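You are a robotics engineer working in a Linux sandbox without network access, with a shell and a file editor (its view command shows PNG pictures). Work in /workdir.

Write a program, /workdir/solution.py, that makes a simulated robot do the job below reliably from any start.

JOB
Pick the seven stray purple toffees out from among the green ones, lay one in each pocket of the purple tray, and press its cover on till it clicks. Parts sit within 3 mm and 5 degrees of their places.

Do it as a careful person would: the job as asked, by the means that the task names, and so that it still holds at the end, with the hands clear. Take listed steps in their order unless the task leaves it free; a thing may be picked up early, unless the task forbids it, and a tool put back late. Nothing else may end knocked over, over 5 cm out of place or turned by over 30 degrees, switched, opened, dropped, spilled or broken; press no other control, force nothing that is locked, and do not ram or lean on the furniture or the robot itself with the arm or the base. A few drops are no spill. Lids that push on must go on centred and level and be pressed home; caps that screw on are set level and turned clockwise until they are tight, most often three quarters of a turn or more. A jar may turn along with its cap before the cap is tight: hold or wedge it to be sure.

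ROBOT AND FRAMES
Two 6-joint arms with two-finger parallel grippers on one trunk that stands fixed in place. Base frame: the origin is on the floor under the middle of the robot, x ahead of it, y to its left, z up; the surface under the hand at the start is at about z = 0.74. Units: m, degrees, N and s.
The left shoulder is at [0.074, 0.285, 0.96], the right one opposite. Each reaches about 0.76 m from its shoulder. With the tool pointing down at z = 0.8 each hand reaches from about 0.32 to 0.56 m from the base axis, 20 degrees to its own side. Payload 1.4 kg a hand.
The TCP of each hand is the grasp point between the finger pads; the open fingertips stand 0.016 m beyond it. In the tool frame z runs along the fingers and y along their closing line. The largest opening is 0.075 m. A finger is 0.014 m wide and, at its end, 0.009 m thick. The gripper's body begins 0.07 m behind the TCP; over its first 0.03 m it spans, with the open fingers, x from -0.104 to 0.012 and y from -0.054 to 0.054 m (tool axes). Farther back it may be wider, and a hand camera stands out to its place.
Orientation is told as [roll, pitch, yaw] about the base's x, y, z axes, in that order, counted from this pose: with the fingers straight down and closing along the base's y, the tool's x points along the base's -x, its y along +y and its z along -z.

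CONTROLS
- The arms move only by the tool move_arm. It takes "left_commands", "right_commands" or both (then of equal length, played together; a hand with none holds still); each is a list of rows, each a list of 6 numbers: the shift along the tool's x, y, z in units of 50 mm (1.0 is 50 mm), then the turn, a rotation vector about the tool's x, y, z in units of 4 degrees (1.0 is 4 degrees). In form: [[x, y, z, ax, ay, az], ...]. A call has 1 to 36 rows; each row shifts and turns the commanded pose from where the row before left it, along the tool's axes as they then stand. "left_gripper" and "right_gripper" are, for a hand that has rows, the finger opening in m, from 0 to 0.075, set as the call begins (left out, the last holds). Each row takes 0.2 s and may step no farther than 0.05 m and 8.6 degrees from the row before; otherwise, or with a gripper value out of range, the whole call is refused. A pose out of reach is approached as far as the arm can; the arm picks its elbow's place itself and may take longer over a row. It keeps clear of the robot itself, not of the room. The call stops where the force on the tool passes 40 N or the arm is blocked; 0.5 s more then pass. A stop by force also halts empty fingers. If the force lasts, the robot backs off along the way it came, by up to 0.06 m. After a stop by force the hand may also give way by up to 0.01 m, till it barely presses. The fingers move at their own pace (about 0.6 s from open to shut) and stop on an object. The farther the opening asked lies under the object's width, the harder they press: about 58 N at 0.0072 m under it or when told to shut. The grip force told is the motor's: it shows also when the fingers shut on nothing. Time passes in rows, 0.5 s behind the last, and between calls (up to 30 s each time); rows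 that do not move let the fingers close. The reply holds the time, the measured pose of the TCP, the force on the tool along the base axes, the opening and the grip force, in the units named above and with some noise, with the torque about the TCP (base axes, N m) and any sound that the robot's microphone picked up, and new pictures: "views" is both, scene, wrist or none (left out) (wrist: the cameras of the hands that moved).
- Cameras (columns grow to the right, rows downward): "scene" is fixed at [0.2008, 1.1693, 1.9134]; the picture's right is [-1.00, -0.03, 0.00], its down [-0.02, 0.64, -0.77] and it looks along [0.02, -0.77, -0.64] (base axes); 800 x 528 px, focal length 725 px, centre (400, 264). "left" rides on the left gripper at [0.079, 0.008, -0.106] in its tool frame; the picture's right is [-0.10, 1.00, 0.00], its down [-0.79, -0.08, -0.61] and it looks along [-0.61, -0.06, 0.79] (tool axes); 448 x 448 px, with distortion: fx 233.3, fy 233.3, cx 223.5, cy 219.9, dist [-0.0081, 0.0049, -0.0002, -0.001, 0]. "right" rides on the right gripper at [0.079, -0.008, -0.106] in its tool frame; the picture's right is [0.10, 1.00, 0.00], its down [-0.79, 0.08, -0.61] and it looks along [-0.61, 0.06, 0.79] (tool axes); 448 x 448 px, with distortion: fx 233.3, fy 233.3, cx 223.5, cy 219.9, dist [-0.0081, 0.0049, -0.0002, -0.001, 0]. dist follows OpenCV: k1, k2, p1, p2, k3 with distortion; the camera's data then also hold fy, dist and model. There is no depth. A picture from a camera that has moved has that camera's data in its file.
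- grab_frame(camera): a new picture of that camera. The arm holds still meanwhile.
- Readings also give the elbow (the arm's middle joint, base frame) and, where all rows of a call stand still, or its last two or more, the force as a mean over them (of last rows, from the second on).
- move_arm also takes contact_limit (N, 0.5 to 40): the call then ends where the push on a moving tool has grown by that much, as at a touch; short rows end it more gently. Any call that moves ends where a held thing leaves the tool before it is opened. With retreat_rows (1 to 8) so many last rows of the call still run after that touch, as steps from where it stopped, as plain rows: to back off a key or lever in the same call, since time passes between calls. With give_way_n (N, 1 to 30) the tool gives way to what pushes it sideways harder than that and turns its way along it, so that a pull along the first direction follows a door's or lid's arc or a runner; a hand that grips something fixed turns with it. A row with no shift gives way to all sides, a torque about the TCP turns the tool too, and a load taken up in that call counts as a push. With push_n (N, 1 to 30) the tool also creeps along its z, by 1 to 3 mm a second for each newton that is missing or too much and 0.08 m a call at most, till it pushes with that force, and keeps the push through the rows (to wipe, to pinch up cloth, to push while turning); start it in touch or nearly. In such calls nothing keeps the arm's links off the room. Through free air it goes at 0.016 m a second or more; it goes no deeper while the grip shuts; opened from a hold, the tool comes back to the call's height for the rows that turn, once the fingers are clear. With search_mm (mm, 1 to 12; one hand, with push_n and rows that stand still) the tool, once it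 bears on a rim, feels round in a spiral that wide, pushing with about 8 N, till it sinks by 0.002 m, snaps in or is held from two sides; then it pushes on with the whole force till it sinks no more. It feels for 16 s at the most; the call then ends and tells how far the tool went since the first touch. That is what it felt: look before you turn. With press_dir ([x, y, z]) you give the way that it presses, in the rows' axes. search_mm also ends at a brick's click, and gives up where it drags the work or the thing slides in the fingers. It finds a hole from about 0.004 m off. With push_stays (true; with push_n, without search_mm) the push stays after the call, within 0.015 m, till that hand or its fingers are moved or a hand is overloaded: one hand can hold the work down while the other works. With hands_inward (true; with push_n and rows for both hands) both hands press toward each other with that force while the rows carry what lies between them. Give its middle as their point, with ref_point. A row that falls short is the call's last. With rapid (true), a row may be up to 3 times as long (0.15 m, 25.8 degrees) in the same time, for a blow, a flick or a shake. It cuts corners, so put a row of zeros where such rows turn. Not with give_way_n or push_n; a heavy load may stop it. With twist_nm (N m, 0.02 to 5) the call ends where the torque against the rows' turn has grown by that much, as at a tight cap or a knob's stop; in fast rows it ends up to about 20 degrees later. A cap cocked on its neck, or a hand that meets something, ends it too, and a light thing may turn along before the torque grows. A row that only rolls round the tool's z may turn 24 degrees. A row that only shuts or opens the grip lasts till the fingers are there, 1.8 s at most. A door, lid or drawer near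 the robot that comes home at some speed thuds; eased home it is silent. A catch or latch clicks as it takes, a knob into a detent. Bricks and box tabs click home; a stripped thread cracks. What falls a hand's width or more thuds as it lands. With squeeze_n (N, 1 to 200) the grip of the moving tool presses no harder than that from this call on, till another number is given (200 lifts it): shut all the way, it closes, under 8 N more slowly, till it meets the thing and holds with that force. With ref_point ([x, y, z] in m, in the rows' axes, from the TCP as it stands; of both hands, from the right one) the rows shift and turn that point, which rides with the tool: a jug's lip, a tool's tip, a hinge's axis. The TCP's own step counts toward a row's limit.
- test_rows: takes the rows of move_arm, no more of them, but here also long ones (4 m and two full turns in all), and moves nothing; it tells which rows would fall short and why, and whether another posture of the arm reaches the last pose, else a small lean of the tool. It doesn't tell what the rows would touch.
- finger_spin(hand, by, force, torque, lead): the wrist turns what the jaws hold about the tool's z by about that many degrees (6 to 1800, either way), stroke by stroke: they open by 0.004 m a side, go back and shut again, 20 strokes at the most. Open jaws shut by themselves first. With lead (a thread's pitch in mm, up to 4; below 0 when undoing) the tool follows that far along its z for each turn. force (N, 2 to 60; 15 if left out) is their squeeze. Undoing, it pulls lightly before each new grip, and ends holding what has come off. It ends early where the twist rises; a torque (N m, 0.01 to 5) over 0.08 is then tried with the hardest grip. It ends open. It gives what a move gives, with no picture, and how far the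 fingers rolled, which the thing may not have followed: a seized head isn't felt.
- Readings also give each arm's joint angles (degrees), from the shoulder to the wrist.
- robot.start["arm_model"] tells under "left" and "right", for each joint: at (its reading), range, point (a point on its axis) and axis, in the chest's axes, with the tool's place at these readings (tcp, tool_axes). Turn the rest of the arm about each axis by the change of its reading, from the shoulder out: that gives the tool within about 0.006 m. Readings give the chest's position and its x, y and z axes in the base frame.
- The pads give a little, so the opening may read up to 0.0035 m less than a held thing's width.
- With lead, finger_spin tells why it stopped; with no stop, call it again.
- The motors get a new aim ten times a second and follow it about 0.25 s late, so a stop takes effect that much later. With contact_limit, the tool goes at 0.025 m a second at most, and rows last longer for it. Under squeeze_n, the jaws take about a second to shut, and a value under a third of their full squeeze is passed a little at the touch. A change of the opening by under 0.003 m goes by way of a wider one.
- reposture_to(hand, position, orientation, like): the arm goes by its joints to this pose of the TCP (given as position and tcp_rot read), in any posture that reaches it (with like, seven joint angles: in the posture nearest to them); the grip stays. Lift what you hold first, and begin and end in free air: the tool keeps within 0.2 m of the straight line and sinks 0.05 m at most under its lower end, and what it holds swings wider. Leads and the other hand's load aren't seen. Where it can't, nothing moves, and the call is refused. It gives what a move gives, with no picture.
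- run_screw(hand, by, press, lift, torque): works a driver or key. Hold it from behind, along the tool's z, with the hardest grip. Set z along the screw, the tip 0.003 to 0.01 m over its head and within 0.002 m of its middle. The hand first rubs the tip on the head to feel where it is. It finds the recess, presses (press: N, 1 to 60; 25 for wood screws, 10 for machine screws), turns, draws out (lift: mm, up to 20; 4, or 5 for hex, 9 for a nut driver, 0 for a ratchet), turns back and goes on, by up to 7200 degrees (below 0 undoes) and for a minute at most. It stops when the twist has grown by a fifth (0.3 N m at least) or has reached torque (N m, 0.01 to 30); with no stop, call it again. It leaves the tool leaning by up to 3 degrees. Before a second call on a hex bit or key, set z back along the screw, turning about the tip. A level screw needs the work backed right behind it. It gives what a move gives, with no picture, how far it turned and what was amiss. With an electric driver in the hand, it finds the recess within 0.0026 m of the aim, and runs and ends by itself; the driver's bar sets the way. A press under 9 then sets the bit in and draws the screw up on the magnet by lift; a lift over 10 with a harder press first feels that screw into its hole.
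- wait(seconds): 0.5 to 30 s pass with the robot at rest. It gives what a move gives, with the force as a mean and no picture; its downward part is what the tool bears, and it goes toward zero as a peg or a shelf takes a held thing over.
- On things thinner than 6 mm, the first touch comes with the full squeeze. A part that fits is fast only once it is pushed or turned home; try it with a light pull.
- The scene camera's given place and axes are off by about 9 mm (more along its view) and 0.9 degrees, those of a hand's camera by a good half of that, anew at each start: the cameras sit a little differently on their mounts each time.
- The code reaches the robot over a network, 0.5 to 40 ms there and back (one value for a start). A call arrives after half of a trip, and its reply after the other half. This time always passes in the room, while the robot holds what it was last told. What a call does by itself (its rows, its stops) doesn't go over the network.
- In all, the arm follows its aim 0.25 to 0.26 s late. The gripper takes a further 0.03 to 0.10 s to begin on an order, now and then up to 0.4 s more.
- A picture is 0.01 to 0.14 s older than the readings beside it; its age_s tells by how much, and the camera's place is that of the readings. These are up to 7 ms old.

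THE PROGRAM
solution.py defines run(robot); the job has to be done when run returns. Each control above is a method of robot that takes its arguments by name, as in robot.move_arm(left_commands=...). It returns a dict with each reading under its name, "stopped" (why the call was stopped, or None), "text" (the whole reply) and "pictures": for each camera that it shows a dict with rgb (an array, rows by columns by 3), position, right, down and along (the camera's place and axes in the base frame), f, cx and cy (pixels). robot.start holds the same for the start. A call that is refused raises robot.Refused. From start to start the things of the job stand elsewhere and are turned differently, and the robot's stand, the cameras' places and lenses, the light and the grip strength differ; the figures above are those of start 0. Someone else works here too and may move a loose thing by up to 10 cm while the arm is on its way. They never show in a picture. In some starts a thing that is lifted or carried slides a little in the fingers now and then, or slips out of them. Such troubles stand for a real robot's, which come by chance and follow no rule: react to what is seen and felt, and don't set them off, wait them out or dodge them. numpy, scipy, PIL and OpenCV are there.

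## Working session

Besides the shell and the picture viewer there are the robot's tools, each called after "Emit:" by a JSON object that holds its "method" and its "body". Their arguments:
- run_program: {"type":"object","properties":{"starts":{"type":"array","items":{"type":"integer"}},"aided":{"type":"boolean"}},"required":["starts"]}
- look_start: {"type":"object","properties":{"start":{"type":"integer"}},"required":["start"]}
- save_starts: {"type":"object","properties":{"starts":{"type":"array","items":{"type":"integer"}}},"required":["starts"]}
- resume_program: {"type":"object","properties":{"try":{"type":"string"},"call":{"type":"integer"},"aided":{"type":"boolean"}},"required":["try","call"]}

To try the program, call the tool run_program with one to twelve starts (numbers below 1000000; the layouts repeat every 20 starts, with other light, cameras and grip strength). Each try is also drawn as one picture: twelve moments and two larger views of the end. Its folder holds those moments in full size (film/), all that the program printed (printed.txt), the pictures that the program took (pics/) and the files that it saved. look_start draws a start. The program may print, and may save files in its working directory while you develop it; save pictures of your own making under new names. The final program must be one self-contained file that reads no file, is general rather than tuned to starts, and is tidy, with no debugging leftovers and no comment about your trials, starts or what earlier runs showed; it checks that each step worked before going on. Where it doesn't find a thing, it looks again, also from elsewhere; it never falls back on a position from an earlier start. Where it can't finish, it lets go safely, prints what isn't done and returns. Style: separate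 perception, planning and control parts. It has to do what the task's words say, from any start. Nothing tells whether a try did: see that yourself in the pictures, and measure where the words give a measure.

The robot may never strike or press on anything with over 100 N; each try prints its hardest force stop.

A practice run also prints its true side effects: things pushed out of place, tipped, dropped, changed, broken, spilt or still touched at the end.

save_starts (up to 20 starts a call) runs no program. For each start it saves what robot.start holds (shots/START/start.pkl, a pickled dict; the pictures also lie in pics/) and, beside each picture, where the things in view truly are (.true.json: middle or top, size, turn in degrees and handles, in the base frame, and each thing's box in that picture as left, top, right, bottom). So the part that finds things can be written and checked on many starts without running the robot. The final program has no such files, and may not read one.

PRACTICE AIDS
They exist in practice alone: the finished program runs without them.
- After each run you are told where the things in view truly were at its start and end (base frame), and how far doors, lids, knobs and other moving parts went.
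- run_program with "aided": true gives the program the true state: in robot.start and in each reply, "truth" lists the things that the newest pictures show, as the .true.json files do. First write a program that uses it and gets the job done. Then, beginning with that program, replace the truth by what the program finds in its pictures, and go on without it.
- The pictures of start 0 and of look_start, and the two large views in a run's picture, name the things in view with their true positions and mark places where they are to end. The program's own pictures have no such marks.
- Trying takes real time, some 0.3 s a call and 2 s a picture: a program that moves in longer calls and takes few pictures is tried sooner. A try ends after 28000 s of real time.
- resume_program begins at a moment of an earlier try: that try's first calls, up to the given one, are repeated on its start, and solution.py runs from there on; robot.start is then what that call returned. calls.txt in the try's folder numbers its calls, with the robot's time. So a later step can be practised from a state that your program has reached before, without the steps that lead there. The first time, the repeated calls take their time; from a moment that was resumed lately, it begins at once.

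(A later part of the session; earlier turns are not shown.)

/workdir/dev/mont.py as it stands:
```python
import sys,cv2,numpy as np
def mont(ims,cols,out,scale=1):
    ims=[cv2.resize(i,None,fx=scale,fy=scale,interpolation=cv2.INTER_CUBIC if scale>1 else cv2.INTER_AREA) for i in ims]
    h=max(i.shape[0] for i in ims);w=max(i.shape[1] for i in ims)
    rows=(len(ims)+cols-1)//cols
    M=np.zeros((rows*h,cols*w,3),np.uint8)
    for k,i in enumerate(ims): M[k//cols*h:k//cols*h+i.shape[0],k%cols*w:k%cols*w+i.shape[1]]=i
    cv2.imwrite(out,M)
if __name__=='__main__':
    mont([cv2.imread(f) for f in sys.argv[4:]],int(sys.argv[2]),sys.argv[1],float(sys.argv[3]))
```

```bash
cd /workdir; sed -n 1,420p dev/p1.py
```

```text
"""Sort the purple toffees into the tasting tray and press its cover on.

The joint readings are degrees off and the hand cameras sit loosely, so every
fine step is steered by pictures: outlines of the parts are fitted to the hand
camera's image, and the camera is tied to the tool by finding the fingertips.
The right hand fills and closes the tray; the left hand brings within its reach
the toffees that lie too far away.

Lengths are in metres and angles in radians. Poses are 4 x 4 matrices.
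"""
from collections import namedtuple
from contextlib import suppress
from dataclasses import dataclass
from functools import cached_property, partial
from itertools import product

import cv2
import numpy as np
from scipy.ndimage import map_coordinates
from scipy.spatial.transform import Rotation

MM = 1e-3
DEG = np.pi / 180

# The parts. A toffee's frame is at its middle, those of the others lie under theirs.
TABLE_Z = 0.74
TOFFEE_HALF = np.array([15.5, 30, 8]) * MM
BIN_HALF, BIN_WALL = np.array([160, 135]) * MM, 4 * MM
LYING_Z = TABLE_Z + BIN_WALL + TOFFEE_HALF[2]
BIN_RIM_PROFILE = np.array([(-135, -27), (35, 50)]) * MM    # height over y: the front is lower
TRAY_HALF = np.array([101, 85]) * MM
DECK_HALF = np.array([94.2, 78.3]) * MM
FLANGE_H, POCKET_FLOOR_H, DECK_H = 4.7 * MM, 6.2 * MM, 14 * MM
POCKET_HALF = np.array([17.7, 32.3]) * MM
LINER_INSET = 1.15 * MM
POCKETS = np.array([(44.2 * (i - 1.5), -36.1) for i in range(4)]
                   + [(44.2 * (i - 1), 36.1) for i in range(3)]) * MM
COVER_HALF = np.array([98, 82, 14.4]) * MM
HANDLE_HALF, HANDLE_ROUNDING = np.array([7.7, 25.7, 10.8]) * MM, 3 * MM
HANDLE_H = 2 * COVER_HALF[2] + HANDLE_HALF[2]
COVER_HOME_H = 6 * MM

# The robot. The plate that carries the arms overhangs the table's near edge.
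FINGERS_DOWN = np.diag([-1.0, 1.0, -1.0])
FULL_OPENING = 75 * MM
FINGER_REACH, FINGER_HALF_WIDTH = 14 * MM, 7 * MM
FINGER_STEPS = ((-7, 7, 9, 14), (-34, 7, 14, 4), (-42, 7, 22, -13))    # in mm: from x, to x, thickness, end z
SEEN_TIP = np.array([7.5, 1.7, 12.7]) * MM
PLATE_X, PLATE_Z = 0.165, 0.865
STAND_Z = 0.875     # the top of the display that stands to the left of the bin


# ------------------------------------------------------------------ geometry

def rotation(vector):
    return Rotation.from_rotvec(vector).as_matrix()


def rotvec(matrix):
    return Rotation.from_matrix(matrix).as_rotvec()


def pose(rot=np.eye(3), pos=(0, 0, 0)):
    frame = np.eye(4)
    frame[:3, :3], frame[:3, 3] = rot, pos
    return frame


def flat_pose(x, y, z, yaw):
    return pose(rotation([0, 0, yaw]), (x, y, z))


def inverse(frame):
    return pose(frame[:3, :3].T, -frame[:3, :3].T @ frame[:3, 3])


def transform(frame, points):
    return np.asarray(points) @ frame[:3, :3].T + frame[:3, 3]


def small_move(six):
    return pose(rotation(six[3:]), six[:3])


def shifted(frame, x=0.0, y=0.0, z=0.0):
    return pose(frame[:3, :3], frame[:3, 3] + (x, y, z))


def gap(frame, goal):
    """Shift and turn, along the base axes, that take frame to goal."""
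    return np.r_[goal[:3, 3] - frame[:3, 3], rotvec(goal[:3, :3] @ frame[:3, :3].T)]


def moved(frame, six):
    return pose(rotation(six[3:]) @ frame[:3, :3], frame[:3, 3] + six[:3])


def apart(frame, other):
    """The level distance between two poses."""
    return np.linalg.norm(frame[:2, 3] - other[:2, 3])


def yaw_of(frame):
    return np.arctan2(frame[1, 0], frame[0, 0])


def flattened(frame):
    return flat_pose(*frame[:3, 3], np.arctan2(-frame[0, 1], frame[1, 1]))


def both_ways(frame):
    """A symmetric part's pose and the same turned by half a turn."""
    return [frame, frame @ flat_pose(0, 0, 0, np.pi)]


def wrap(angle, period=2 * np.pi):
    return (angle + period / 2) % period - period / 2


def orthonormal(matrix):
    u, _, vt = np.linalg.svd(matrix)
    return u @ vt


def tool_pose(pos, yaw, lean=0.0):
    """Fingers down; a positive lean points them away from the hand's camera."""
    return pose(rotation([0, 0, yaw]) @ rotation([0, -lean, 0]) @ FINGERS_DOWN, pos)


def with_z(points, z=0.0):
    return np.concatenate([points, np.broadcast_to(z, points.shape[:-1])[..., None]], axis=-1)


def underside(half):
    """The lower corners of a box."""
    return np.array(list(product((-1, 1), (-1, 1), (-1,)))) * half


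SIDES = np.array([(1.0, 0), (-1, 0), (0, 1), (0, -1)])


def rectangle_points(half, step, inset):
    """Points along the sides of a rectangle, with their outward normals."""
    points, normals = [], []
    for normal in SIDES:
        along = np.array([-normal[1], normal[0]])
        reach = np.abs(along) @ half - inset
        spots = np.linspace(-reach, reach, int(2 * reach / step) + 1)[:, None]
        points.append(normal * half + spots * along)
        normals.append(normal + 0 * spots)
    return np.vstack(points), np.vstack(normals)


def box_silhouette(half, height, eye, step, rounding=0.0):
    """Points on the edges that bound a box as seen from eye, with their normals and directions."""
    centre = np.array([0, 0, height])
    points, normals, directions = [], [], []
    for axis, along in enumerate(np.eye(3)):
        spots = np.arange(step / 2 + rounding - half[axis], half[axis] - rounding - step / 4, step)[:, None]
        for one, other in product((-1, 1), repeat=2):
            faces = np.array([one * np.roll(along, 1), other * np.roll(along, 2)])
            if np.ptp(np.sign(faces @ (eye - centre) - np.abs(faces) @ half)) > 0:
                core = centre + faces.sum(0) * (half - rounding)
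                out = np.cross(along, eye - core)
                out *= np.sign(out @ faces.sum(0)) / np.linalg.norm(out)
                points.append(core + rounding * out + spots * along)
                normals.append(out + 0 * spots)
                directions.append(along + 0 * spots)
    return np.vstack(points), np.vstack(normals), np.vstack(directions)


def beyond(frame, half, points):
    """How far the points lie outside a rectangle; negative inside it."""
    return (np.abs(transform(inverse(frame), points)[..., :2]) - half).max(-1)


SEATS = [flat_pose(x, y, POCKET_FLOOR_H + TOFFEE_HALF[2], 0) for x, y in POCKETS]    # toffees in the tray's frame


def robust_fit(residuals, spreads, scale, start=None, rounds=3):
    """Gauss-Newton with a Cauchy loss and a zero-mean prior of the given spreads."""
    information = np.diag(np.asarray(spreads) ** -2.0)
    x = np.zeros(len(spreads)) if start is None else start
    for _ in range(rounds):
        r = residuals(x)
        jac = np.array([residuals(x + step) - r for step in 1e-6 * np.eye(len(x))]).T / 1e-6
        weight = 1 / (1 + (r / scale) ** 2) / max(scale, 0.6) ** 2
        hessian = jac.T @ (jac * weight[:, None]) + information
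        x = x - np.linalg.solve(hessian, jac.T @ (weight * r) + information @ x)
    return x


# ---------------------------------------------------------------- perception

WIDE, NARROW = (9, 6, 4, 2.5), (4, 3, 2.5)    # search radii for edges, in pixels

Fit = namedtuple("Fit", "pose hits")


def sample(image, pixels):
    return map_coordinates(image, [pixels[..., 1], pixels[..., 0]], order=1, cval=np.nan)


class View:
    """A white-balanced picture, scaled so that the table has a brightness of about 1."""

    def __init__(self, picture):
        self.focal = np.array([picture["f"], picture.get("fy", picture["f"])])
        self.centre = np.array([picture["cx"], picture["cy"]])
        self.dist = np.array(picture.get("dist", np.zeros(5)), float)
        axes = np.array([picture["right"], picture["down"], picture["along"]]).T
        self.pose = pose(orthonormal(axes), picture["position"])
        rgb = np.asarray(picture["rgb"], np.float32)
        pixels = rgb[::3, ::3].reshape(-1, 3)
        grey = pixels[np.ptp(pixels, axis=1) <= max(0.25, np.percentile(
            np.ptp(pixels, axis=1) / (pixels.mean(1) + 1), 20)) * (pixels.mean(1) + 1)]
        light = grey[grey.mean(1) >= 0.6 * np.percentile(grey.mean(1), 90)]
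        self.rgb = rgb / np.maximum(np.median(light, axis=0), 1)
        self.red, self.green, self.blue = self.rgb.transpose(2, 0, 1)
        self.soft = cv2.GaussianBlur(self.rgb, (0, 0), 0.8)
        self.purple = (self.soft[..., 2] - self.soft[..., 1]) / (self.soft.mean(2) + 0.1)

    @cached_property
    def wall(self):
        """From 0 to 1: how much bluer than their surroundings the pixels are, as the bin's clear walls make them."""
        tint = self.soft[..., 1:].min(2) - self.soft[..., 0]
        plain = ((tint > -0.1) & (self.soft[..., 1] > 0.45)).astype(np.float32)
        around = cv2.GaussianBlur(tint * plain, (0, 0), 30) / (cv2.GaussianBlur(plain, (0, 0), 30) + 1e-3)
        return np.clip((tint - around * np.minimum(self.soft[..., 1] / 0.7, 1) - 0.004) / 0.035, 0, 1) * (self.soft[..., 1] > 0.3)

    def project(self, points):
        depth = np.maximum(points[..., 2], 1e-3)
        x, y = points[..., 0] / depth, points[..., 1] / depth
        k1, k2, p1, p2, k3 = self.dist
        r2 = np.minimum(x * x + y * y, 4)
        gain = 1 + r2 * (k1 + r2 * (k2 + r2 * k3))
        bent = np.stack([x * gain + 2 * p1 * x * y + p2 * (r2 + 2 * x * x),
                         y * gain + p1 * (r2 + 2 * y * y) + 2 * p2 * x * y], -1)
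        return bent * self.focal + self.centre

    def edges(self, image, frame, points, normals, radius, along=None):
        """The strongest rise in brightness near each model point, along its normal."""
        along = np.cross([0, 0, 1.0], normals) if along is None else along
        at = self.project(transform(frame, points))
        tangent = self.project(transform(frame, points + MM * along)) - at
        tangent /= np.linalg.norm(tangent, axis=1)[:, None] + 1e-9
        normal = np.c_[-tangent[:, 1], tangent[:, 0]]
        outward = self.project(transform(frame, points + MM * normals)) - at
        normal *= np.sign((normal * outward).sum(1))[:, None]
        steps = np.arange(-radius - 1, radius + 1.01, 0.25)
        line = at[:, None] + steps[None, :, None] * normal[:, None]
        profile = sum(sample(image, line + k * tangent[:, None]) for k in (-0.7, 0, 0.7)) / 3
        rise, steps = np.nan_to_num(profile[:, 8:] - profile[:, :-8]), steps[4:-4]
        peak = rise.max(1)
        near_peak = np.abs(steps - steps[rise.argmax(1)][:, None]) < 2
        weight = np.clip(rise - peak[:, None] / 2, 0, None) * near_peak
        offset = (weight * steps).sum(1) / (weight.sum(1) + 1e-9)
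        peak = peak * np.isfinite(profile).all(1) * (np.abs(offset) < radius - 0.5)
        return at + offset[:, None] * normal, normal, peak


class Matches:
    """Model points paired with the picture's edges."""

    def __init__(self, *parts):
        points, pixels, normals, self.good = map(np.concatenate, zip(*parts))
        self.points, self.pixels, self.normals = points[self.good], pixels[self.good], normals[self.good]

    def errors(self, view, frame):
        return ((view.project(transform(frame, self.points)) - self.pixels) * self.normals).sum(1)

    def hits(self, view, frame, within=1.2):
        """For every model point, whether an edge was found right at it."""
        hit = self.good.copy()
        hit[self.good] = np.abs(self.errors(view, frame)) < within
        return hit


TRAY_BORDER, TRAY_BORDER_OUT = rectangle_points(TRAY_HALF, 5 * MM, 12 * MM)
POCKET_RIM, POCKET_RIM_OUT = rectangle_points(POCKET_HALF, 5 * MM, 5 * MM)
TRAY_RIMS, TRAY_RIMS_OUT = (POCKETS[:, None] + POCKET_RIM).reshape(-1, 2), np.tile(POCKET_RIM_OUT, (len(POCKETS), 1))
DECK = np.array([spot for spot in with_z(np.array(list(product(range(-90, 91, 5), range(-75, 76, 5)))) * MM, DECK_H)
                 if (np.abs(spot[:2] - POCKETS) - POCKET_HALF).max(1).min() > 2.5 * MM])


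def match_tray(view, frame, radius):
    """The tray's border, then its pockets; which edge shows depends on where the camera is."""
    eye = inverse(frame)[:3, 3]
    away = TRAY_BORDER_OUT
    flange, deck, eye_at = np.abs(away) @ TRAY_HALF, np.abs(away) @ DECK_HALF, away @ eye[:2]
    side_shows = eye_at > flange
    deck_hides = ~side_shows & ((deck - eye_at) / (eye[2] - DECK_H) > (flange - eye_at) / (eye[2] - FLANGE_H))
    border = with_z(TRAY_BORDER + away * np.where(deck_hides, deck - flange, 0)[:, None],
                    np.where(side_shows, 0, np.where(deck_hides, DECK_H, FLANGE_H)))
    rim, out = TRAY_RIMS, TRAY_RIMS_OUT
    slope = ((eye[:2] - rim) * out).sum(1) / (eye[2] - DECK_H)
    liner_shows = slope * (DECK_H - POCKET_FLOOR_H) < LINER_INSET
    rim = with_z(rim - out * (LINER_INSET * liner_shows)[:, None], np.where(liner_shows, POCKET_FLOOR_H, DECK_H))
    points = np.vstack([border, rim])
    pixels, normals, rise = view.edges(view.green, frame, points, with_z(np.vstack([away, -out])), radius)
    inside, outside = pixels - 2.5 * normals, pixels + 2.5 * normals
    good = ((rise > 0.1) & (sample(view.purple, inside) > 0.2) & (sample(view.purple, outside) < 0.15)
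            & (sample(view.green, outside) > 0.4))
    return Matches((points, pixels, normals, good))


def whole_tray_shows(view, fit):
    """Whether the tray's border pins it down both ways."""
    sides = [fit.hits[:len(TRAY_BORDER)][TRAY_BORDER_OUT @ out > 0.5].mean() for out in SIDES]
    return min(max(sides[:2]), max(sides[2:])) > 0.25 and fit.hits.sum() >= 50


def part_of_tray_shows(view, fit):
    """Whether some of the tray's edges pin it down both ways, and its deck is where they put it."""
    deck = view.project(transform(fit.pose, DECK))
    purple = sample(view.purple, deck)
    white = (sample(view.green, deck) > 0.6) & (purple < 0.08)
    each_way = fit.hits @ np.abs(np.vstack([TRAY_BORDER_OUT, TRAY_RIMS_OUT]))
    return each_way.sum() >= 30 and each_way.min() >= 6 and white.sum() < 0.2 * (purple > 0.2).sum()


BIN_BORDER, BIN_BORDER_OUT = rectangle_points(BIN_HALF, 8 * MM, 15 * MM)
OFF_THE_WALL = with_z(np.vstack([BIN_BORDER_OUT, -BIN_BORDER_OUT]))


def bin_outlines(eye):
    """Where the tint of the bin's clear walls ends on the outside, then on the inside: at the rim or at the foot."""
    from_inside = eye[..., :2] @ BIN_BORDER_OUT.T < np.abs(BIN_BORDER_OUT) @ BIN_HALF
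    rim = np.interp(BIN_BORDER[:, 1], *BIN_RIM_PROFILE)
    heights = np.concatenate([np.where(from_inside, rim, 0), np.where(from_inside, BIN_WALL, rim)], axis=-1)
    return with_z(np.vstack([BIN_BORDER, BIN_BORDER - BIN_WALL * BIN_BORDER_OUT])) + heights[..., None] * (0, 0, 1)


def match_bin(view, frame, radius):
    points = bin_outlines(inverse(frame)[:3, 3])
    pixels, normals, rise = view.edges(-view.wall, frame, points, OFF_THE_WALL, radius)
    inside, outside = sample(view.wall, pixels - 2.5 * normals), sample(view.wall, pixels + 2.5 * normals)
    return Matches((points, pixels, normals, (rise > 0.15) & (inside - outside > 0.25) & (outside < 0.4)))


def toffee_outline():
    """Points on the two crimps: halfway up each tooth, and along the crimps' sides."""
    ends = [(x, s * 28.25, 0, 0, s, 0) for s in (-1, 1) for x in np.arange(-13.95, 14, 3.1)]
    sides = [(s * 15.4, e * y, 0, s, 0, 0) for e in (-1, 1) for s in (-1, 1) for y in (21, 23, 25, 27)]
    table = np.array(ends + sides, float)
    return table[:, :3] * MM, table[:, 3:]


TOFFEE_EDGE, TOFFEE_EDGE_OUT = toffee_outline()


def match_toffee(view, frame, radius):
    pixels, normals, rise = view.edges(view.blue, frame, TOFFEE_EDGE, TOFFEE_EDGE_OUT, radius)
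    inside, outside = pixels - 2.5 * normals, pixels + 2.5 * normals
    dark, light = sample(view.soft[..., 2], inside), sample(view.soft[..., 2], outside)
    crimp = sample(view.purple, inside) > np.where(sample(view.soft[..., 1], inside) < 0.15, -0.02, 0.1)
    good = (rise > 0.07) & (dark < 0.5) & (light > 1.4 * dark) & crimp
    return Matches((TOFFEE_EDGE, pixels, normals, good))


def handle_edges(view, frame, radius):
    points, out, along = box_silhouette(HANDLE_HALF, HANDLE_H, inverse(frame)[:3, 3], 2 * MM, HANDLE_ROUNDING)
    pixels, normals, rise = view.edges(view.green, frame, points, out, radius, along)
    inside, outside = sample(view.purple, pixels - 2.5 * normals), sample(view.purple, pixels + 2.5 * normals)
    return points, pixels, normals, (rise > 0.06) & (inside > 0.25) & (outside < 0.7 * inside)


def shell_edges(view, frame, radius):
    points, out, along = box_silhouette(COVER_HALF, COVER_HALF[2], inverse(frame)[:3, 3], 5 * MM)
    pixels, normals, rise = view.edges(view.red, frame, points, out, radius, along)
    inside = pixels - 2.5 * normals
    return points, pixels, normals, (rise > 0.03) & (sample(view.green, inside) > 0.45) & (sample(view.purple, inside) < 0.15)


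def match_handle(view, frame, radius):
    return Matches(handle_edges(view, frame, radius))


def match_cover(view, frame, radius):
    return Matches(handle_edges(view, frame, radius), shell_edges(view, frame, radius))


def find_fingertips(view, mount, opening):
    """The camera's pose on the tool from where the fingertips show, or None if they are unclear."""
    tips = np.array([SEEN_TIP * (1, side, 1) + (0, side * opening / 2, 0) for side in (-1, 1)])
    zoom, found = 8, []
    for column, row in view.project(transform(inverse(mount), tips)).astype(int):
        patch = cv2.resize(view.green[row - 35:row + 55, column - 35:column + 35], None,
                           fx=zoom, fy=zoom, interpolation=cv2.INTER_CUBIC)
        dark, light = np.percentile(patch, 6), np.median(patch[:20 * zoom])
        count, labels = cv2.connectedComponents((patch < (dark + light) / 2).astype(np.uint8))
        rows, columns = np.nonzero(labels == np.bincount(labels[-1], minlength=count + 1)[1:].argmax() + 1)
        if light < 1.8 * dark or len(rows) == 0 or rows.min() == 0:
            return None
        point = columns[rows < rows.min() + 1.5 * zoom]
        if np.ptp(point) > 9 * zoom:
            return None
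        found.append((column - 35.5 + (point.mean() + 0.5) / zoom, row - 35.5 + rows.min() / zoom))

    def errors(x):
        return (view.project(transform(inverse(moved(mount, x)), tips)) - found).ravel() * 4

    x = robust_fit(errors, [30 * MM] * 3 + [1.5 * DEG] * 3, 2.0, rounds=25)
    plausible = np.abs(x[:3]).max() < 16 * MM and np.abs(x[3:]).max() < 2 * DEG
    return moved(mount, x) if plausible else None


class Eye:
    """A hand's camera, and what it tells about the hand's true tilt and height.

    The reading's error is kept as two tilts, in and across the arm's own vertical
    plane, and a height. It is learnt from things that are known to lie flat.
    """

    def __init__(self, mount):
        self.mount, self.calibrated = mount, False
        self.error = np.zeros(3)
        self.view = self.reading = self.bearing = self.levelled_at = None

    def take(self, picture, reading, bearing):
```

```bash
cd /workdir; sed -n 420,820p dev/p1.py
```

```text
    def take(self, picture, reading, bearing):
        self.view, self.reading, self.bearing = View(picture), reading, bearing

    def offset(self, bearing, change=0.0):
        tilt_out, tilt_round, height = self.error + change
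        return np.r_[0, 0, height, rotation([0, 0, bearing]) @ (tilt_out, tilt_round, 0)]

    def camera(self, change=0.0):
        return moved(self.reading, self.offset(self.bearing, change)) @ self.mount

    def look_up(self, image, points):
        return sample(image, self.view.project(transform(inverse(self.camera()), points)))

    def seen_at_height(self, frame, z):
        """The flat pose at height z that lies on the same line of sight."""
        camera = self.camera()[:3, 3]
        ray = frame[:3, 3] - camera
        return flat_pose(*(camera + ray * (z - camera[2]) / ray[2]), yaw_of(frame))

    def from_above(self, image, centre, reach, z, cell):
        """A square map of the image laid on the plane at height z, with each cell's place."""
        span = np.arange(-round(reach / cell), round(reach / cell) + 1) * cell
        places = np.dstack(np.meshgrid(centre[0] + span, centre[1] + span))
        return self.look_up(image, with_z(places, z)).astype(np.float32), places

    def doubt(self):
        """Grows from 0 to 1 with the way that the hand has come since its error was learnt."""
        if self.levelled_at is None:
            return 3.0
        way = gap(self.levelled_at, self.reading)
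        return min(1.0, np.linalg.norm(way[:3]) / 0.06 + np.linalg.norm(way[3:]) / (20 * DEG))

    def level(self, things, believable, doubt):
        """Fit things (match, pose) that lie flat, and the hand's error with them; None if it isn't believable."""
        tilt, slack = (0.15 + doubt) * DEG, (2 + 8 * min(doubt, 1)) * MM
        spreads = np.r_[tilt, tilt, slack / 2, np.tile([slack, slack, slack / 0.15], len(things))]

        def placed(x):
            return [moved(frame, np.r_[dx, dy, 0, 0, 0, turn])
                    for (_, frame), (dx, dy, turn) in zip(things, x[3:].reshape(-1, 3))]

        def seen(x):
            to_camera = inverse(self.camera(x[:3]))
            return [to_camera @ frame for frame in placed(x)]

        def errors(x):
            return np.concatenate([m.errors(self.view, frame) for m, frame in zip(matches, seen(x))])

        x = np.zeros(len(spreads))
        for radius in WIDE if doubt > 0.4 else NARROW:
            matches = [match(self.view, frame, radius) for (match, _), frame in zip(things, seen(x))]
            x = robust_fit(errors, spreads, radius / 5, x)
        fit = Fit(seen(x)[0], matches[0].hits(self.view, seen(x)[0]))
        dbg('level', things[0][0].__name__, len(things), placed(x)[0][:3, 3] / MM, yaw_of(placed(x)[0]) / DEG, fit.hits.sum(), len(fit.hits), (self.error + x[:3]) / [DEG, DEG, MM], believable(self.view, fit))
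        if not believable(self.view, fit):
            return None
        self.error, self.levelled_at = self.error + x[:3], self.reading
        return placed(x)[0]

    def fit(self, match, frame, spreads, radii):
        """Fit one thing in all six ways; spreads are along and about its own axes."""
        start = inverse(self.camera()) @ frame
        x = np.zeros(6)
        for radius in radii:
            matches = match(self.view, start @ small_move(x), radius)
            x = robust_fit(lambda x: matches.errors(self.view, start @ small_move(x)), spreads, radius / 5, x)
        return Fit(frame @ small_move(x), matches.hits(self.view, start @ small_move(x)))

    def hits(self, match, frame, within):
        seen = inverse(self.camera()) @ frame
        return match(self.view, seen, within + 2).hits(self.view, seen, within)


def template_search(top, places, template, reach, yaws):
    """Best score and yaw at every cell for a template given as a function of its own x and y."""
    cell = places[0, 1, 0] - places[0, 0, 0]
    span = np.arange(-round(reach / cell), round(reach / cell) + 1) * cell
    x, y = np.meshgrid(span, span)
    scores = []
    for yaw in yaws:
        kernel = template(x * np.cos(yaw) + y * np.sin(yaw), y * np.cos(yaw) - x * np.sin(yaw))
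        kernel = (kernel / kernel[kernel > 0].sum()).astype(np.float32)
        scores.append(cv2.filter2D(np.nan_to_num(top), -1, kernel, borderType=cv2.BORDER_CONSTANT))
    return np.max(scores, axis=0), np.asarray(yaws)[np.argmax(scores, axis=0)]


def peaks(score, yaw, places, z, least, room):
    """Poses at the best scores, no two within room (half sizes) of each other."""
    found = []
    while score.max() > least and len(found) < 12:
        best = np.unravel_index(score.argmax(), score.shape)
        found.append(flat_pose(*places[best], z, yaw[best]))
        local = transform(inverse(found[-1]), with_z(places, z))
        score = np.where((np.abs(local[..., :2]) < room).all(2), 0, score)
    return found


def tray_template(x, y):
    plastic = (np.abs(x) < TRAY_HALF[0]) & (np.abs(y) < TRAY_HALF[1])
    weight = np.where(plastic, 1.0, -1.0 * ((np.abs(x) < TRAY_HALF[0] + 0.02) & (np.abs(y) < TRAY_HALF[1] + 0.02)))
    for px, py in POCKETS:
        weight[(np.abs(x - px) < POCKET_HALF[0]) & (np.abs(y - py) < POCKET_HALF[1])] = -0.7
    return weight


def toffee_template(x, y):
    x, y = np.abs(x) / MM, np.abs(y) / MM
    return np.select([(x < 15) & (y < 18), (x < 15) & (y < 29), (x < 21) & (y < 35)], [0.15, 1.0, -0.6], 0.0)


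def handle_template(x, y):
    x, y = np.abs(x) / MM, np.abs(y) / MM
    return np.select([(x < 8) & (y < 25), (x < 18) & (y < 40), (x < 30) & (y < 52)], [1.0, 0.0, -0.3], 0.0)


def plastic_colour(view):
    return np.clip(view.purple / 0.3, 0, 1) * np.clip((view.soft[..., 2] - 0.35) / 0.25, 0, 1)


def crimp_colour(view):
    return np.clip((view.purple - 0.08) / 0.17, 0, 1) * np.clip((0.6 - view.soft[..., 2]) / 0.25, 0, 1)


def find_tray(eye, centre, reach):
    top, places = eye.from_above(plastic_colour(eye.view), centre, reach + 0.14, TABLE_Z + 0.012, 3 * MM)
    score, yaw = template_search(top, places, tray_template, 0.16, np.arange(0, 360, 4) * DEG)
    for guess in peaks(score, yaw, places, TABLE_Z, 0.25, TRAY_HALF)[:1]:
        return follow_tray(eye, guess)
    return None


def follow_tray(eye, tray, close=False):
    """The tray's pose near where it was, or None. Close up, only a part of it has to show."""
    if close and eye.doubt() > 0.4:
        span = np.arange(-15, 16, 3) * MM
        tray = max((shifted(tray, x, y) for x, y in product(span, span)), key=lambda guess: eye.hits(match_tray, guess, 3).sum())
    if close:
        return eye.level([(match_tray, tray)], part_of_tray_shows, eye.doubt())
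    return eye.level([(match_tray, tray)], whole_tray_shows, max(eye.doubt(), 1))


def search_bin(eye, guess, reach, turn, step, expected):
    """The pose on a grid round the guess at which the bin's outlines best divide tinted from clear."""
    span = np.linspace(-reach, reach, 2 * round(reach / step) + 1)
    shifts = np.array(list(product(span, span, (0,)))) @ guess[:3, :3].T
    outlines = bin_outlines(transform(inverse(guess), eye.camera()[:3, 3] - shifts))
    pairs = (outlines + np.array([-0.6, 0.6])[:, None, None, None] * step * OFF_THE_WALL)[:, :, ::2]
    surprise = np.minimum(np.linalg.norm(guess[:3, 3] + shifts - expected[:3, 3], axis=1) / (15 * MM), 4)
    found = []
    for yaw in np.linspace(-turn, turn, 2 * round(turn * 0.2 / step) + 1):
        turned = guess @ flat_pose(0, 0, 0, yaw)
        inside, outside = eye.look_up(eye.view.wall, transform(turned, pairs) + shifts[:, None])
        score = np.nansum(inside - outside, axis=1) - surprise
        found.append((score.max(), shifted(turned, *shifts[score.argmax()])))
    dbg('bin score', max(f[0] for f in found))
    return max(found, key=lambda scored: scored[0])[1]


def some_wall_shows(view, fit):
    return fit.hits.sum() >= 18


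def three_walls_show(view, fit):
    hits = fit.hits.reshape(2, -1).sum(0)
    return hits.sum() >= 36 and sum(hits[BIN_BORDER_OUT @ out > 0.5].sum() >= 6 for out in SIDES) >= 3


def find_bin(eye, expected, reach, turn, believable=some_wall_shows):
    """The bin's pose near the expected one, or None. The eye is levelled on it and on the toffees that lie in it."""
    guess = expected
    for step, test in ((10 * MM, lambda view, fit: fit.hits.any()), (4 * MM, believable)):
        guess = search_bin(eye, guess, reach, turn, step, expected)
        things = [(match_bin, guess)]
        for toffee, hits in (fit_toffee(eye, likely) for likely in likely_toffees(eye, guess[:3, 3], 0.19)):
            if hits.mean() > 0.55 and toffee[2, 3] < LYING_Z + 2.5 * step and beyond(guess, BIN_HALF, toffee[:3, 3]) < 0:
                things.append((match_toffee, eye.seen_at_height(toffee, LYING_Z)))
        guess, reach, turn = eye.level(things, test, max(eye.doubt(), 1)), 56 * MM, 2.4 * DEG
        if guess is None:
            break
    return guess


def fit_toffee(eye, guess):
    return eye.fit(match_toffee, flattened(guess), np.array([10 * MM, 10 * MM, 6 * MM, 0.7 * DEG, 0.7 * DEG, 8 * DEG]), WIDE)


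def likely_toffees(eye, centre, reach, z=LYING_Z):
    """Rough poses of what looks like a purple toffee within reach of centre."""
    top, places = eye.from_above(crimp_colour(eye.view), centre, reach + 0.04, z, 2 * MM)
    score, yaw = template_search(top, places, toffee_template, 0.042, np.arange(0, 180, 6) * DEG)
    score[np.linalg.norm(places - centre[:2], axis=2) > reach] = 0
    return peaks(score, yaw, places, z, 0.45, (0.027, 0.05))


def recognise_toffee(eye, wrapper, guess):
    """A toffee's pose near the guess by its crimps or, where they are partly hidden, by its print; or None."""
    fit = fit_toffee(eye, guess)
    by_print = None if fit.hits.mean() > 0.7 else wrapper.find(eye, flattened(guess))
    dbg('toffee', fit.pose[:3, 3] / MM, yaw_of(fit.pose) / DEG, fit.hits.mean(), None if by_print is None else np.r_[by_print[:3, 3] / MM, yaw_of(by_print) / DEG])
    return fit.pose if by_print is None and fit.hits.mean() > 0.55 else by_print


def find_toffees(eye, wrapper, centre, reach, z=LYING_Z):
    found = [recognise_toffee(eye, wrapper, guess) for guess in likely_toffees(eye, centre, reach, z)]
    return [toffee for toffee in found if toffee is not None]


def follow_toffee(eye, wrapper, toffee):
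    """The toffee's pose near where it was, or None."""
    for guess in [toffee] + likely_toffees(eye, toffee[:3, 3], 15 * MM, toffee[2, 3]):
        found = recognise_toffee(eye, wrapper, guess)
        if found is not None:
            return max(both_ways(found), key=lambda way: way[:3, 0] @ toffee[:3, 0])
    return None


def toffee_top():
    x, y = np.meshgrid(np.arange(-11, 12.0), np.arange(-17, 18.0))
    return np.dstack([x, y, 8 * np.sqrt((1 - (x / 18) ** 2) * (1 - (y / 23) ** 2))]) * MM


TOFFEE_TOP = toffee_top()


def wrapper_print(eye, toffee):
    """The print on a toffee's top, freed of the lighting, as a unit vector."""
    pixels = eye.view.project(transform(inverse(eye.camera()) @ toffee, TOFFEE_TOP)).astype(np.float32)
    shade = np.log(cv2.remap(eye.view.soft, pixels, None, cv2.INTER_LINEAR) + 0.03)
    hue = shade - shade.mean(2, keepdims=True)
    parts = hue - hue.mean((0, 1)), shade - cv2.GaussianBlur(shade, (0, 0), 3)
    return np.concatenate([part.ravel() / (np.linalg.norm(part) + 1e-6) for part in parts]) / np.sqrt(2)


def climb(score, starts, steps):
    """The best of the starts, improved by ever smaller steps."""
    best = np.array(max(starts, key=score), float)
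    for share in (1, 1, 0.5, 0.5, 0.25):
        best = max(best + share * np.array(steps) * list(product((0, -1, 1), repeat=len(best))), key=score)
    return best


class Wrapper:
    """The print that all the toffees bear, as the mean of clear views of it."""

    def __init__(self):
        self.sum = np.zeros(2 * TOFFEE_TOP.size)

    def learn(self, eye, toffee):
        if eye.hits(match_toffee, toffee, 1.2).mean() > 0.8:
            self.sum += max((wrapper_print(eye, way) for way in both_ways(toffee)), key=self.sum.dot)

    def find(self, eye, guess):
        """The pose, near the guess and at its height, of a toffee that shows the print; or None."""
        def lying(x, y, turn):
            return guess @ flat_pose(x * MM, y * MM, 0, turn * DEG)

        def likeness(offset):
            return max(wrapper_print(eye, way) @ self.sum for way in both_ways(lying(*offset))) / np.linalg.norm(self.sum)

        if not self.sum.any():
            return None
        best = climb(likeness, product(np.arange(-6, 7, 1.5), np.arange(-12, 13, 1.5), (0,)), (1, 1, 3))
        dbg('print', best, likeness(best))
        return lying(*best) if likeness(best) > 0.62 else None


def measure_held_toffee(eye, toffee):
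    """The pose of a toffee that has just been lifted, and that may not have lain flat."""
    spreads = np.array([0.5 * MM, 4 * MM, 4 * MM, 10 * DEG, 2 * DEG, 1 * DEG])
    fit = max((eye.fit(match_toffee, toffee @ pose(rotation([swivel * DEG, 0, 0])), spreads, WIDE) for swivel in (0, -12, 12)),
              key=lambda fit: fit.hits.sum())
    dbg('measured', eye.hits(match_toffee, toffee, 1.2).mean(), fit.hits.mean(), gap(np.eye(4), inverse(toffee) @ fit.pose) / ([MM] * 3 + [DEG] * 3))
    return fit.pose if fit.hits.mean() > max(0.65, eye.hits(match_toffee, toffee, 1.2).mean() + 0.2) else toffee


def follow_held_toffee(eye, toffee, first_print):
    """The pose of a toffee in the fingers, which may have slid or swivelled in them; None if it is lost."""
    def slid(along, up, swivel):
        return toffee @ small_move(np.array([0, along * MM, up * MM, swivel * DEG, 0, 0]))

    def likeness(slide):
        return wrapper_print(eye, slid(*slide)) @ first_print

    as_before = likeness((0, 0, 0))
    dbg('held', as_before, likeness((-1, 0, 0)), likeness((1, 0, 0)))
    if as_before > max(0.7, likeness((-1, 0, 0)), likeness((1, 0, 0))):
        return toffee
    best = climb(likeness, product(np.arange(-21, 22, 1.5), (0, -6, -12), range(-45, 46, 15)), (1, 1.5, 5))
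    dbg('slipped', best, likeness(best))
    if likeness(best) < max(0.6, as_before + 0.03):
        return toffee if as_before > 0.6 else None
    fit = eye.fit(match_toffee, slid(*best), np.array([0.3 * MM, 2 * MM, 2 * MM, 5 * DEG, 0.3 * DEG, 0.3 * DEG]), NARROW)
    both_ends = min(fit.hits[TOFFEE_EDGE_OUT[:, 1] == end].mean() for end in (-1, 1)) >= 0.6
    dbg('refit', gap(np.eye(4), inverse(toffee) @ fit.pose) / ([MM] * 3 + [DEG] * 3), fit.hits.mean(), both_ends)
    return fit.pose if both_ends else slid(*best)


def follow_seated_toffee(eye, wrapper, toffee):
    """The pose of a toffee that lies in a pocket, near where it was, by its print or else by its crimps; or None."""
    by_print = wrapper.find(eye, toffee)
    if by_print is not None:
        return by_print
    fit = eye.fit(match_toffee, toffee, np.array([2 * MM, 4 * MM, 0.1 * MM, 0.1 * DEG, 0.1 * DEG, 3 * DEG]), WIDE)
    return flattened(fit.pose) if fit.hits.mean() > 0.55 else None


def is_bare(eye, pocket):
    floor = transform(pocket, np.array(list(product((-9, 0, 9), range(-22, 23, 4), (-8,)))) * MM)
    return np.mean((eye.look_up(eye.view.green, floor) > 0.45) & (eye.look_up(eye.view.purple, floor) < 0.1)) > 0.95


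def fit_cover(eye, guess, radii=WIDE):
    return eye.fit(match_cover, guess, np.array([8 * MM, 8 * MM, 5 * MM, 2 * DEG, 2 * DEG, 5 * DEG]), radii)


def likely_covers(eye, centre, reach):
    """Rough poses of the cover by what looks like its handle within reach of centre."""
    top, places = eye.from_above(plastic_colour(eye.view), centre, reach + 0.06, centre[2] + HANDLE_H, 2 * MM)
    score, yaw = template_search(top, places, handle_template, 0.06, np.arange(0, 180, 6) * DEG)
    score[np.abs(places - centre[:2]).max(2) > reach + 0.02] = 0
    return peaks(score, yaw, places, centre[2], 0.5, (0.03, 0.04))[:4]


def recognise_cover(eye, guesses):
    """The cover's pose on the line of sight to one of the guesses, if both its handle and its shell show; or None."""
    best, most = None, 0.37
    for lower, guess in product(np.array([0, 7, -7]) * MM, guesses):
        ray = transform(guess, (0, 0, HANDLE_H)) - eye.camera()[:3, 3]
        start = shifted(guess, *ray * lower / max(-ray[2], 0.06))
        start = eye.fit(match_handle, start, np.array([10 * MM, 10 * MM, 2 * MM, 0.3 * DEG, 0.3 * DEG, 6 * DEG]), WIDE).pose
        fit = fit_cover(eye, start)
        if fit.hits.mean() > most + 0.03 and eye.hits(match_handle, fit.pose, 1.5).mean() > 0.35:
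            best, most = fit.pose, fit.hits.mean()
        if most > 0.72:
            break
    dbg('cover', np.zeros(3) if best is None else best[:3, 3] / MM, np.zeros(2) if best is None else rotvec(best[:3, :3] @ flattened(best)[:3, :3].T)[:2] / DEG, 0 if best is None else yaw_of(best) / DEG, most)
    return best


def find_cover(eye, centre, reach):
    return recognise_cover(eye, likely_covers(eye, np.r_[centre[:2], TABLE_Z], reach))


def follow_cover(eye, cover):
    """The cover's pose near where it was, or None."""
    return recognise_cover(eye, [cover] + [pose(cover[:3, :3], likely[:3, 3]) for likely in likely_covers(eye, cover[:3, 3], 15 * MM)[:1]])


def follow_held_cover(eye, cover):
    """The pose of the cover in the fingers, which may have slid or swivelled in them; None if it is lost."""
    hits = eye.hits(match_cover, cover, 1.2).mean()
    starts = [cover @ pose(pos=(0, 0, HANDLE_H)) @ small_move(np.array([0, 0, -drop * MM, swivel * DEG, 0, 0]))
              @ pose(pos=(0, 0, -HANDLE_H)) for drop, swivel in product((0, 6), (0, -6, 6))]
    best = max((fit_cover(eye, start) for start in starts[:1 if hits > 0.6 else None]), key=lambda fit: fit.hits.sum())
    dbg('cover held', hits, gap(np.eye(4), inverse(cover) @ best.pose) / ([MM] * 3 + [DEG] * 3), best.hits.mean())
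    if best.hits.mean() < hits + 0.12:
        return cover if hits > 0.3 else None
    return best.pose if best.hits.mean() > 0.4 else None


class Surroundings:
    """What is in the fingers' way round a place: toffees, whatever can't be seen, the bin's walls and the tray."""

    CELL, TOFFEE_TOP_Z = 1 * MM, LYING_Z + TOFFEE_HALF[2] + 1 * MM

    def __init__(self, eye, bin_pose, tray, centre, reach, toffee=None):
        blue, places = eye.from_above(eye.view.soft[..., 2], centre, reach, LYING_Z, self.CELL)
        taken = ~(blue > 0.6 * np.nanpercentile(blue, 70))
        if toffee is not None:
            camera = eye.camera()[:3, 3]
            at_its_height = camera + (with_z(places, LYING_Z) - camera) * (toffee[2, 3] - camera[2]) / (LYING_Z - camera[2])
            taken &= beyond(toffee, TOFFEE_HALF[:2], at_its_height) > 2.5 * MM
        taken = cv2.morphologyEx(taken.astype(np.uint8), cv2.MORPH_OPEN, np.ones((3, 3), np.uint8))
        taken = cv2.morphologyEx(taken, cv2.MORPH_CLOSE, np.ones((5, 5), np.uint8))
        self.distance = self.CELL * (cv2.distanceTransform(1 - taken, cv2.DIST_L2, 3)
                                     - cv2.distanceTransform(taken, cv2.DIST_L2, 3))
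        self.corner, self.bin, self.tray, self.toffee = places[0, 0], bin_pose, tray, toffee
        self.in_bin = beyond(bin_pose, BIN_HALF, centre) < 0
        dbg_map(self, blue, taken)

    def from_toffees(self, points):
        level = np.nan_to_num(sample(self.distance, (points[..., :2] - self.corner) / self.CELL), nan=-0.02)
        up = (points[..., 2] - self.TOFFEE_TOP_Z) / TOFFEE_HALF[2] + 1
        rounding = TOFFEE_HALF[0] * (1 - np.sqrt(1 - np.clip(up, 0, 1) ** 2))
        return np.maximum(level + rounding, points[..., 2] - self.TOFFEE_TOP_Z).min(-1)

    def from_walls(self, points):
        outside = beyond(self.bin, BIN_HALF, points)
        rim = TABLE_Z + np.interp(transform(inverse(self.bin), points)[..., 1], *BIN_RIM_PROFILE)
        wall = np.maximum(-outside - BIN_WALL if self.in_bin else outside, points[..., 2] - rim)
        tray = np.maximum(beyond(self.tray, TRAY_HALF, points), points[..., 2] - TABLE_Z - DECK_H)
        return np.minimum(wall, tray).min(-1)

    def clears_stand(self, points):
        left_of_bin = transform(inverse(self.bin), points)[:, 0] < -BIN_HALF[0] - 25 * MM
        return not np.any(left_of_bin & (points[:, 2] < STAND_Z))

    def room(self, points):
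        """The least distance from the points to anything; negative inside it."""
        return np.minimum(self.from_toffees(points), self.from_walls(points))
```

```bash
cd /workdir; grep -n "cover\b" runs/025_start3/trace.txt | cut -c1-200 | sed -n 1,90p | grep -v held
```

```text
16:15 28.8 locate_cover>search_cover>look_at>swing r [0.5006, -0.3022, 0.8964] [2.4, -4.2, -0.4] F[-0.8, 0.5, -0.6] w0.004 g0.0  
17:   # cover [ 509.37 -362.25  735.93] [0.48 0.53] 125.01 0.83
18:17 30.9 persist>shove>locate_cover>search_cover>look_at>swing r [0.5006, -0.3021, 0.8963] [2.4, -4.2, -0.4] F[-2.0, 0.2, 0.9] w0.004 g0.0  
19:   # cover [ 509.34 -362.18  735.77] [0.45 0.54] 124.98 0.82
20:19 33.9 persist>shove>grip_cover>swing r [0.5053, -0.3627, 0.8235] [6.1, -16.8, 32.9] F[2.5, 0.3, -0.2] w0.0358 g0.1  
21:   # cover [ 510.96 -360.89  733.22] [ 0.26 -0.46] 125.56 0.73
23:21 35.8 persist>shove>grip_cover>steer>nudge r [0.51, -0.3637, 0.8205] [5.5, -18.1, 34.0] F[-0.9, -0.5, 0.6] w0.0358 g0.0  
24:   # cover [ 510.47 -360.99  732.83] [ 0.33 -0.4 ] 125.59 0.71
26:23 38.2 persist>shove>grip_cover>steer>nudge r [0.5074, -0.3628, 0.8117] [5.9, -17.6, 33.7] F[-0.5, 0.3, 0.0] w0.0358 g0.0  
27:   # cover [ 510.62 -360.79  733.02] [ 0.15 -0.36] 125.54 0.71
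29:25 41.0 persist>shove>grip_cover>nudge r [0.5077, -0.3623, 0.7879] [5.7, -17.8, 33.7] F[0.4, -0.3, 0.8] w0.0358 g0.0  
30:   # cover [ 509.76 -360.65  733.28] [ 0.15 -0.5 ] 125.57 0.67
32:27 44.9 persist>shove>grip_cover>grip r [0.5077, -0.3629, 0.7864] [5.8, -17.7, 33.8] F[-1.5, 0.6, -0.2] w0.0156 g36.7  
33:   # cover [ 510.21 -360.88  733.48] [ 0.23 -0.43] 125.92 0.58
39:45 62.1 persist>take_cover>locate_cover>search_cover>look_at>swing r [0.5065, -0.3032, 0.9044] [3.2, -8.1, 0.5] F[-10.1, -0.3, -2.1] w0.0041 g0.2  
40:46 62.8 persist>take_cover>locate_cover>search_cover>look_at>swing r [0.5052, -0.3031, 0.9051] [3.2, -7.8, 0.5] F[-9.1, 1.1, -1.2] w0.0041 g0.0  
41:47 63.6 persist>take_cover>locate_cover>search_cover>look_at>swing r [0.5051, -0.303, 0.9049] [3.2, -7.8, 0.5] F[-8.9, 0.9, -2.5] w0.0041 g0.1  
42:   # cover [ 600.24 -310.41  754.84] [ 0.89 -3.35] 126.46 0.79
43:   # cover relay [-60.56 -28.86   0.     0.     0.    25.  ] 0.04 36.0
44:49 79.4 persist>take_cover>bring_cover_nearer>grip_cover>swing r [0.603, -0.3117, 0.8611] [4.8, -35.3, 34.5] F[-2.1, -0.1, 0.8] w0.0359 g0.1  
45:50 80.1 persist>take_cover>bring_cover_nearer>grip_cover>swing r [0.603, -0.3117, 0.8611] [4.8, -35.3, 34.5] F[-0.9, 0.7, -0.3] w0.0359 g0.0  
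46:   # cover [0. 0. 0.] [0. 0.] 0 0.37
47:52 84.5 persist>take_cover>locate_cover>search_cover>look_at>swing r [0.5047, -0.3032, 0.899] [3.1, -6.4, 0.4] F[0.1, -0.2, -0.8] w0.0038 g0.1  
48:   # cover [ 576.65 -308.39  735.51] [ 1.16 -0.32] 126.47 0.88
49:   # cover relay [-30.47 -29.52   0.     0.     0.    25.  ] 0.04 28.0
50:54 92.0 persist>take_cover>bring_cover_nearer>grip_cover>swing r [0.58, -0.3104, 0.8396] [4.6, -26.9, 35.2] F[-1.8, 0.3, -1.1] w0.0363 g0.0  
51:   # cover [ 575.92 -307.37  730.5 ] [ 0.64 -0.07] 126.9 0.71
53:56 95.2 persist>take_cover>bring_cover_nearer>grip_cover>steer>nudge r [0.5744, -0.3101, 0.812] [5.8, -25.4, 34.1] F[-2.3, -0.5, 0.3] w0.0363 g0.1  
54:57 96.0 persist>take_cover>bring_cover_nearer>grip_cover>steer>nudge r [0.5744, -0.3102, 0.8119] [5.8, -25.4, 34.1] F[-1.9, -0.3, 0.4] w0.0363 g0.0  
55:   # cover [ 575.89 -306.78  731.2 ] [ 0.58 -0.04] 126.97 0.66
57:59 98.8 persist>take_cover>bring_cover_nearer>grip_cover>nudge r [0.5732, -0.3094, 0.7852] [5.9, -24.9, 34.1] F[-0.4, 0.8, 0.2] w0.0363 g0.0  
58:   # cover [ 574.46 -306.75  731.64] [ 0.34 -0.07] 127.28 0.5
60:61 102.9 persist>take_cover>bring_cover_nearer>grip_cover>grip r [0.5724, -0.31, 0.7841] [6.1, -24.8, 34.0] F[-3.5, 0.1, 0.5] w0.0152 g42.3  
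61:   # cover [ 576.02 -306.42  731.86] [ 0.32 -0.2 ] 127.37 0.52
62:62 104.8 persist>take_cover>bring_cover_nearer>rise r [0.564, -0.3086, 0.7904] [7.4, -23.2, 33.7] F[1.5, -0.7, -3.7] w0.0152 g42.6  
63:65 107.5 persist>take_cover>bring_cover_nearer>set_down>go r [0.5478, -0.3406, 0.807] [5.8, -28.4, 59.7] F[-2.8, 1.8, -1.4] w0.0151 g41.9  
64:67 109.6 persist>take_cover>bring_cover_nearer>set_down>nudge r [0.545, -0.3407, 0.788] [6.8, -28.1, 58.5] F[0.3, -0.5, -1.0] w0.0151 g42.3  
65:69 111.5 persist>take_cover>bring_cover_nearer>set_down>release>grip r [0.5477, -0.3413, 0.7898] [6.4, -28.3, 58.8] F[-0.4, 0.1, 0.0] w0.0217 g0.2  
66:71 113.5 persist>take_cover>bring_cover_nearer>set_down>release>rise r [0.5439, -0.3401, 0.8562] [6.9, -28.1, 58.5] F[-3.1, 1.4, -2.1] w0.0216 g0.0  
67:74 117.6 persist>take_cover>locate_cover>search_cover>look_at>swing r [0.5059, -0.3034, 0.8985] [3.2, -6.5, 0.6] F[0.3, 0.1, -0.2] w0.0046 g0.1  
68:   # cover [ 546.85 -337.6   735.24] [0.28 0.36] 152.03 0.82
69:76 123.1 persist>take_cover>grip_cover>swing r [0.5551, -0.3376, 0.8373] [-4.0, 9.4, -117.5] F[-1.9, 0.4, -0.5] w0.0355 g0.1  
70:   # cover [ 555.05 -337.18  734.78] [ 0.17 -1.38] 151.57 0.81
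72:78 125.3 persist>take_cover>grip_cover>steer>nudge r [0.5557, -0.3383, 0.8145] [-6.1, 8.3, -119.5] F[-0.4, 0.5, 0.3] w0.0355 g0.0  
73:79 126.0 persist>take_cover>grip_cover>steer>nudge r [0.5557, -0.3383, 0.8145] [-6.1, 8.3, -119.5] F[-0.7, 0.0, 1.1] w0.0355 g0.0  
74:   # cover [ 554.19 -336.27  735.17] [ 0.3  -1.59] 151.57 0.8
76:81 128.1 persist>take_cover>grip_cover>nudge r [0.5546, -0.3385, 0.7887] [-6.2, 8.0, -119.4] F[0.3, 0.2, 0.1] w0.0355 g0.2  
77:   # cover [ 553.29 -336.32  735.91] [ 0.04 -1.62] 151.67 0.79
79:83 129.8 persist>take_cover>grip_cover>steer>nudge r [0.5535, -0.338, 0.787] [-6.2, 7.9, -119.4] F[-1.3, 0.4, 0.4] w0.0355 g0.1  
80:   # cover [ 553.1  -336.19  735.84] [-0.05 -1.61] 151.66 0.8
82:85 133.2 persist>take_cover>grip_cover>grip r [0.554, -0.3378, 0.7874] [-5.8, 7.9, -119.3] F[-1.8, 0.1, 0.6] w0.0154 g43.2  
83:   # cover [ 555.47 -336.81  736.36] [ 0.16 -1.31] 151.75 0.75
84:87 135.5 persist>take_cover>rise r [0.5459, -0.3368, 0.8407] [-7.6, 7.1, -119.6] F[0.2, -0.2, -2.6] w0.0153 g43.1  
144:   # cover [ 239.4  -349.98  747.27] [-2.99  0.15] -91.41 0.74
```

```bash
cd /workdir; cat dev/off.py; cat dev/an43.py; cat dev/show.py; ls tmp | head -60
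```

```text
import sys,pickle; sys.path.insert(0,'/workdir/dev')
from sol import *
from mont import mont
np.set_printoptions(suppress=True,linewidth=200,precision=2)
def load(run): return pickle.load(open(f'/workdir/runs/{run}/log.pkl','rb'))
class FakeRobot:
    def __init__(s,L): s.start=L[0][2]
def hand_at(L,i,side='right',h=None):
    h=h or Hand(FakeRobot(L),side); h.reply=L[i][2]; r=h.reading()
    h.eye.take(h.reply['pictures'][side],r,h.arm.bearing(r[:3,3])); return h
import sol,re
def mount_of(L,side):
    h=Hand(FakeRobot(L),side);ms=[]
    for i,(n,k,r,who) in enumerate(L):
        if "calibrate" in who and side+"_commands" in k and r.get("pictures"):
            hand_at(L,i,side,h);m=find_fingertips(h.eye.view,h.eye.mount,h.read('width'))
            if m is not None: ms.append(m)
    if ms: h.eye.mount=moved(ms[-2],gap(ms[-2],ms[-1])/2)
    return h
def trace_of(run):
    out={};cur=0
    for l in open(f'/workdir/runs/{run}/trace.txt'):
        if l[:1].isdigit(): cur=int(l.split()[0]);out[cur]=[]
        else: out.setdefault(cur,[]).append(l.strip()[2:])
    return out
def nums(s): return [float(x) for x in re.findall(r'-?\d+\.?\d*(?:e-?\d+)?',s)]
def error_at(L,T,i,side):
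    for j in range(i,0,-1):
        if side+'_commands' in L[j][1]:
            for l in T.get(j,[])[::-1]:
                if l.startswith('level') and l.endswith('True'): return np.array(nums(l)[-3:])*[DEG,DEG,MM]
    return np.zeros(3)
from off import *
V=pickle.load(open('/workdir/tmp/covers.pkl','rb'))
sol.dbg=lambda *a:None
out=[]
for run,i,who,e,prev,g in V:
    c=follow_cover(e,prev)
    if c is None: print(run,i,who,None);continue
    print(run,i,who,c[:3,3]/MM,'old',g[:3,3]/MM,'hits %.2f handle %.2f'%(e.hits(match_cover,c,1.2).mean(),e.hits(match_handle,c,1.2).mean()))
    out.append((run,i,who,e,c))
pickle.dump(out,open('/workdir/tmp/covers2.pkl','wb'))
import sys,pickle,cv2,numpy as np
from mont import mont
run=sys.argv[1];ids=[int(a) for a in sys.argv[2].split(',')];cols=int(sys.argv[3]);sc=float(sys.argv[4])
box=[int(a) for a in sys.argv[5].split(',')] if len(sys.argv)>5 else [0,0,448,448]
L=pickle.load(open(f'/workdir/runs/{run}/log.pkl','rb'));ims=[]
for i in ids:
    for c,p in L[i][2].get('pictures',{}).items():
        im=((p['rgb'][box[1]:box[3],box[0]:box[2],::-1]/255.)**.7*255).astype('uint8');im=cv2.resize(im,None,fx=sc,fy=sc,interpolation=cv2.INTER_CUBIC if sc>1 else cv2.INTER_AREA)
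        cv2.putText(im,str(i),(3,16),0,.6,(0,255,255),2);ims.append(im)
mont(ims,cols,'/workdir/tmp/a.png')
a.png
a.py
an41.txt
b.png
edit1.py
edit2.py
edit3.py
err.pkl
l0.png
r0.png
s0.txt
s1.txt
s3.txt
s6.txt
s7.txt
sc0.png
sc1.png
sc2.png
sc3.png
sc4.png
sol_probe.py
```

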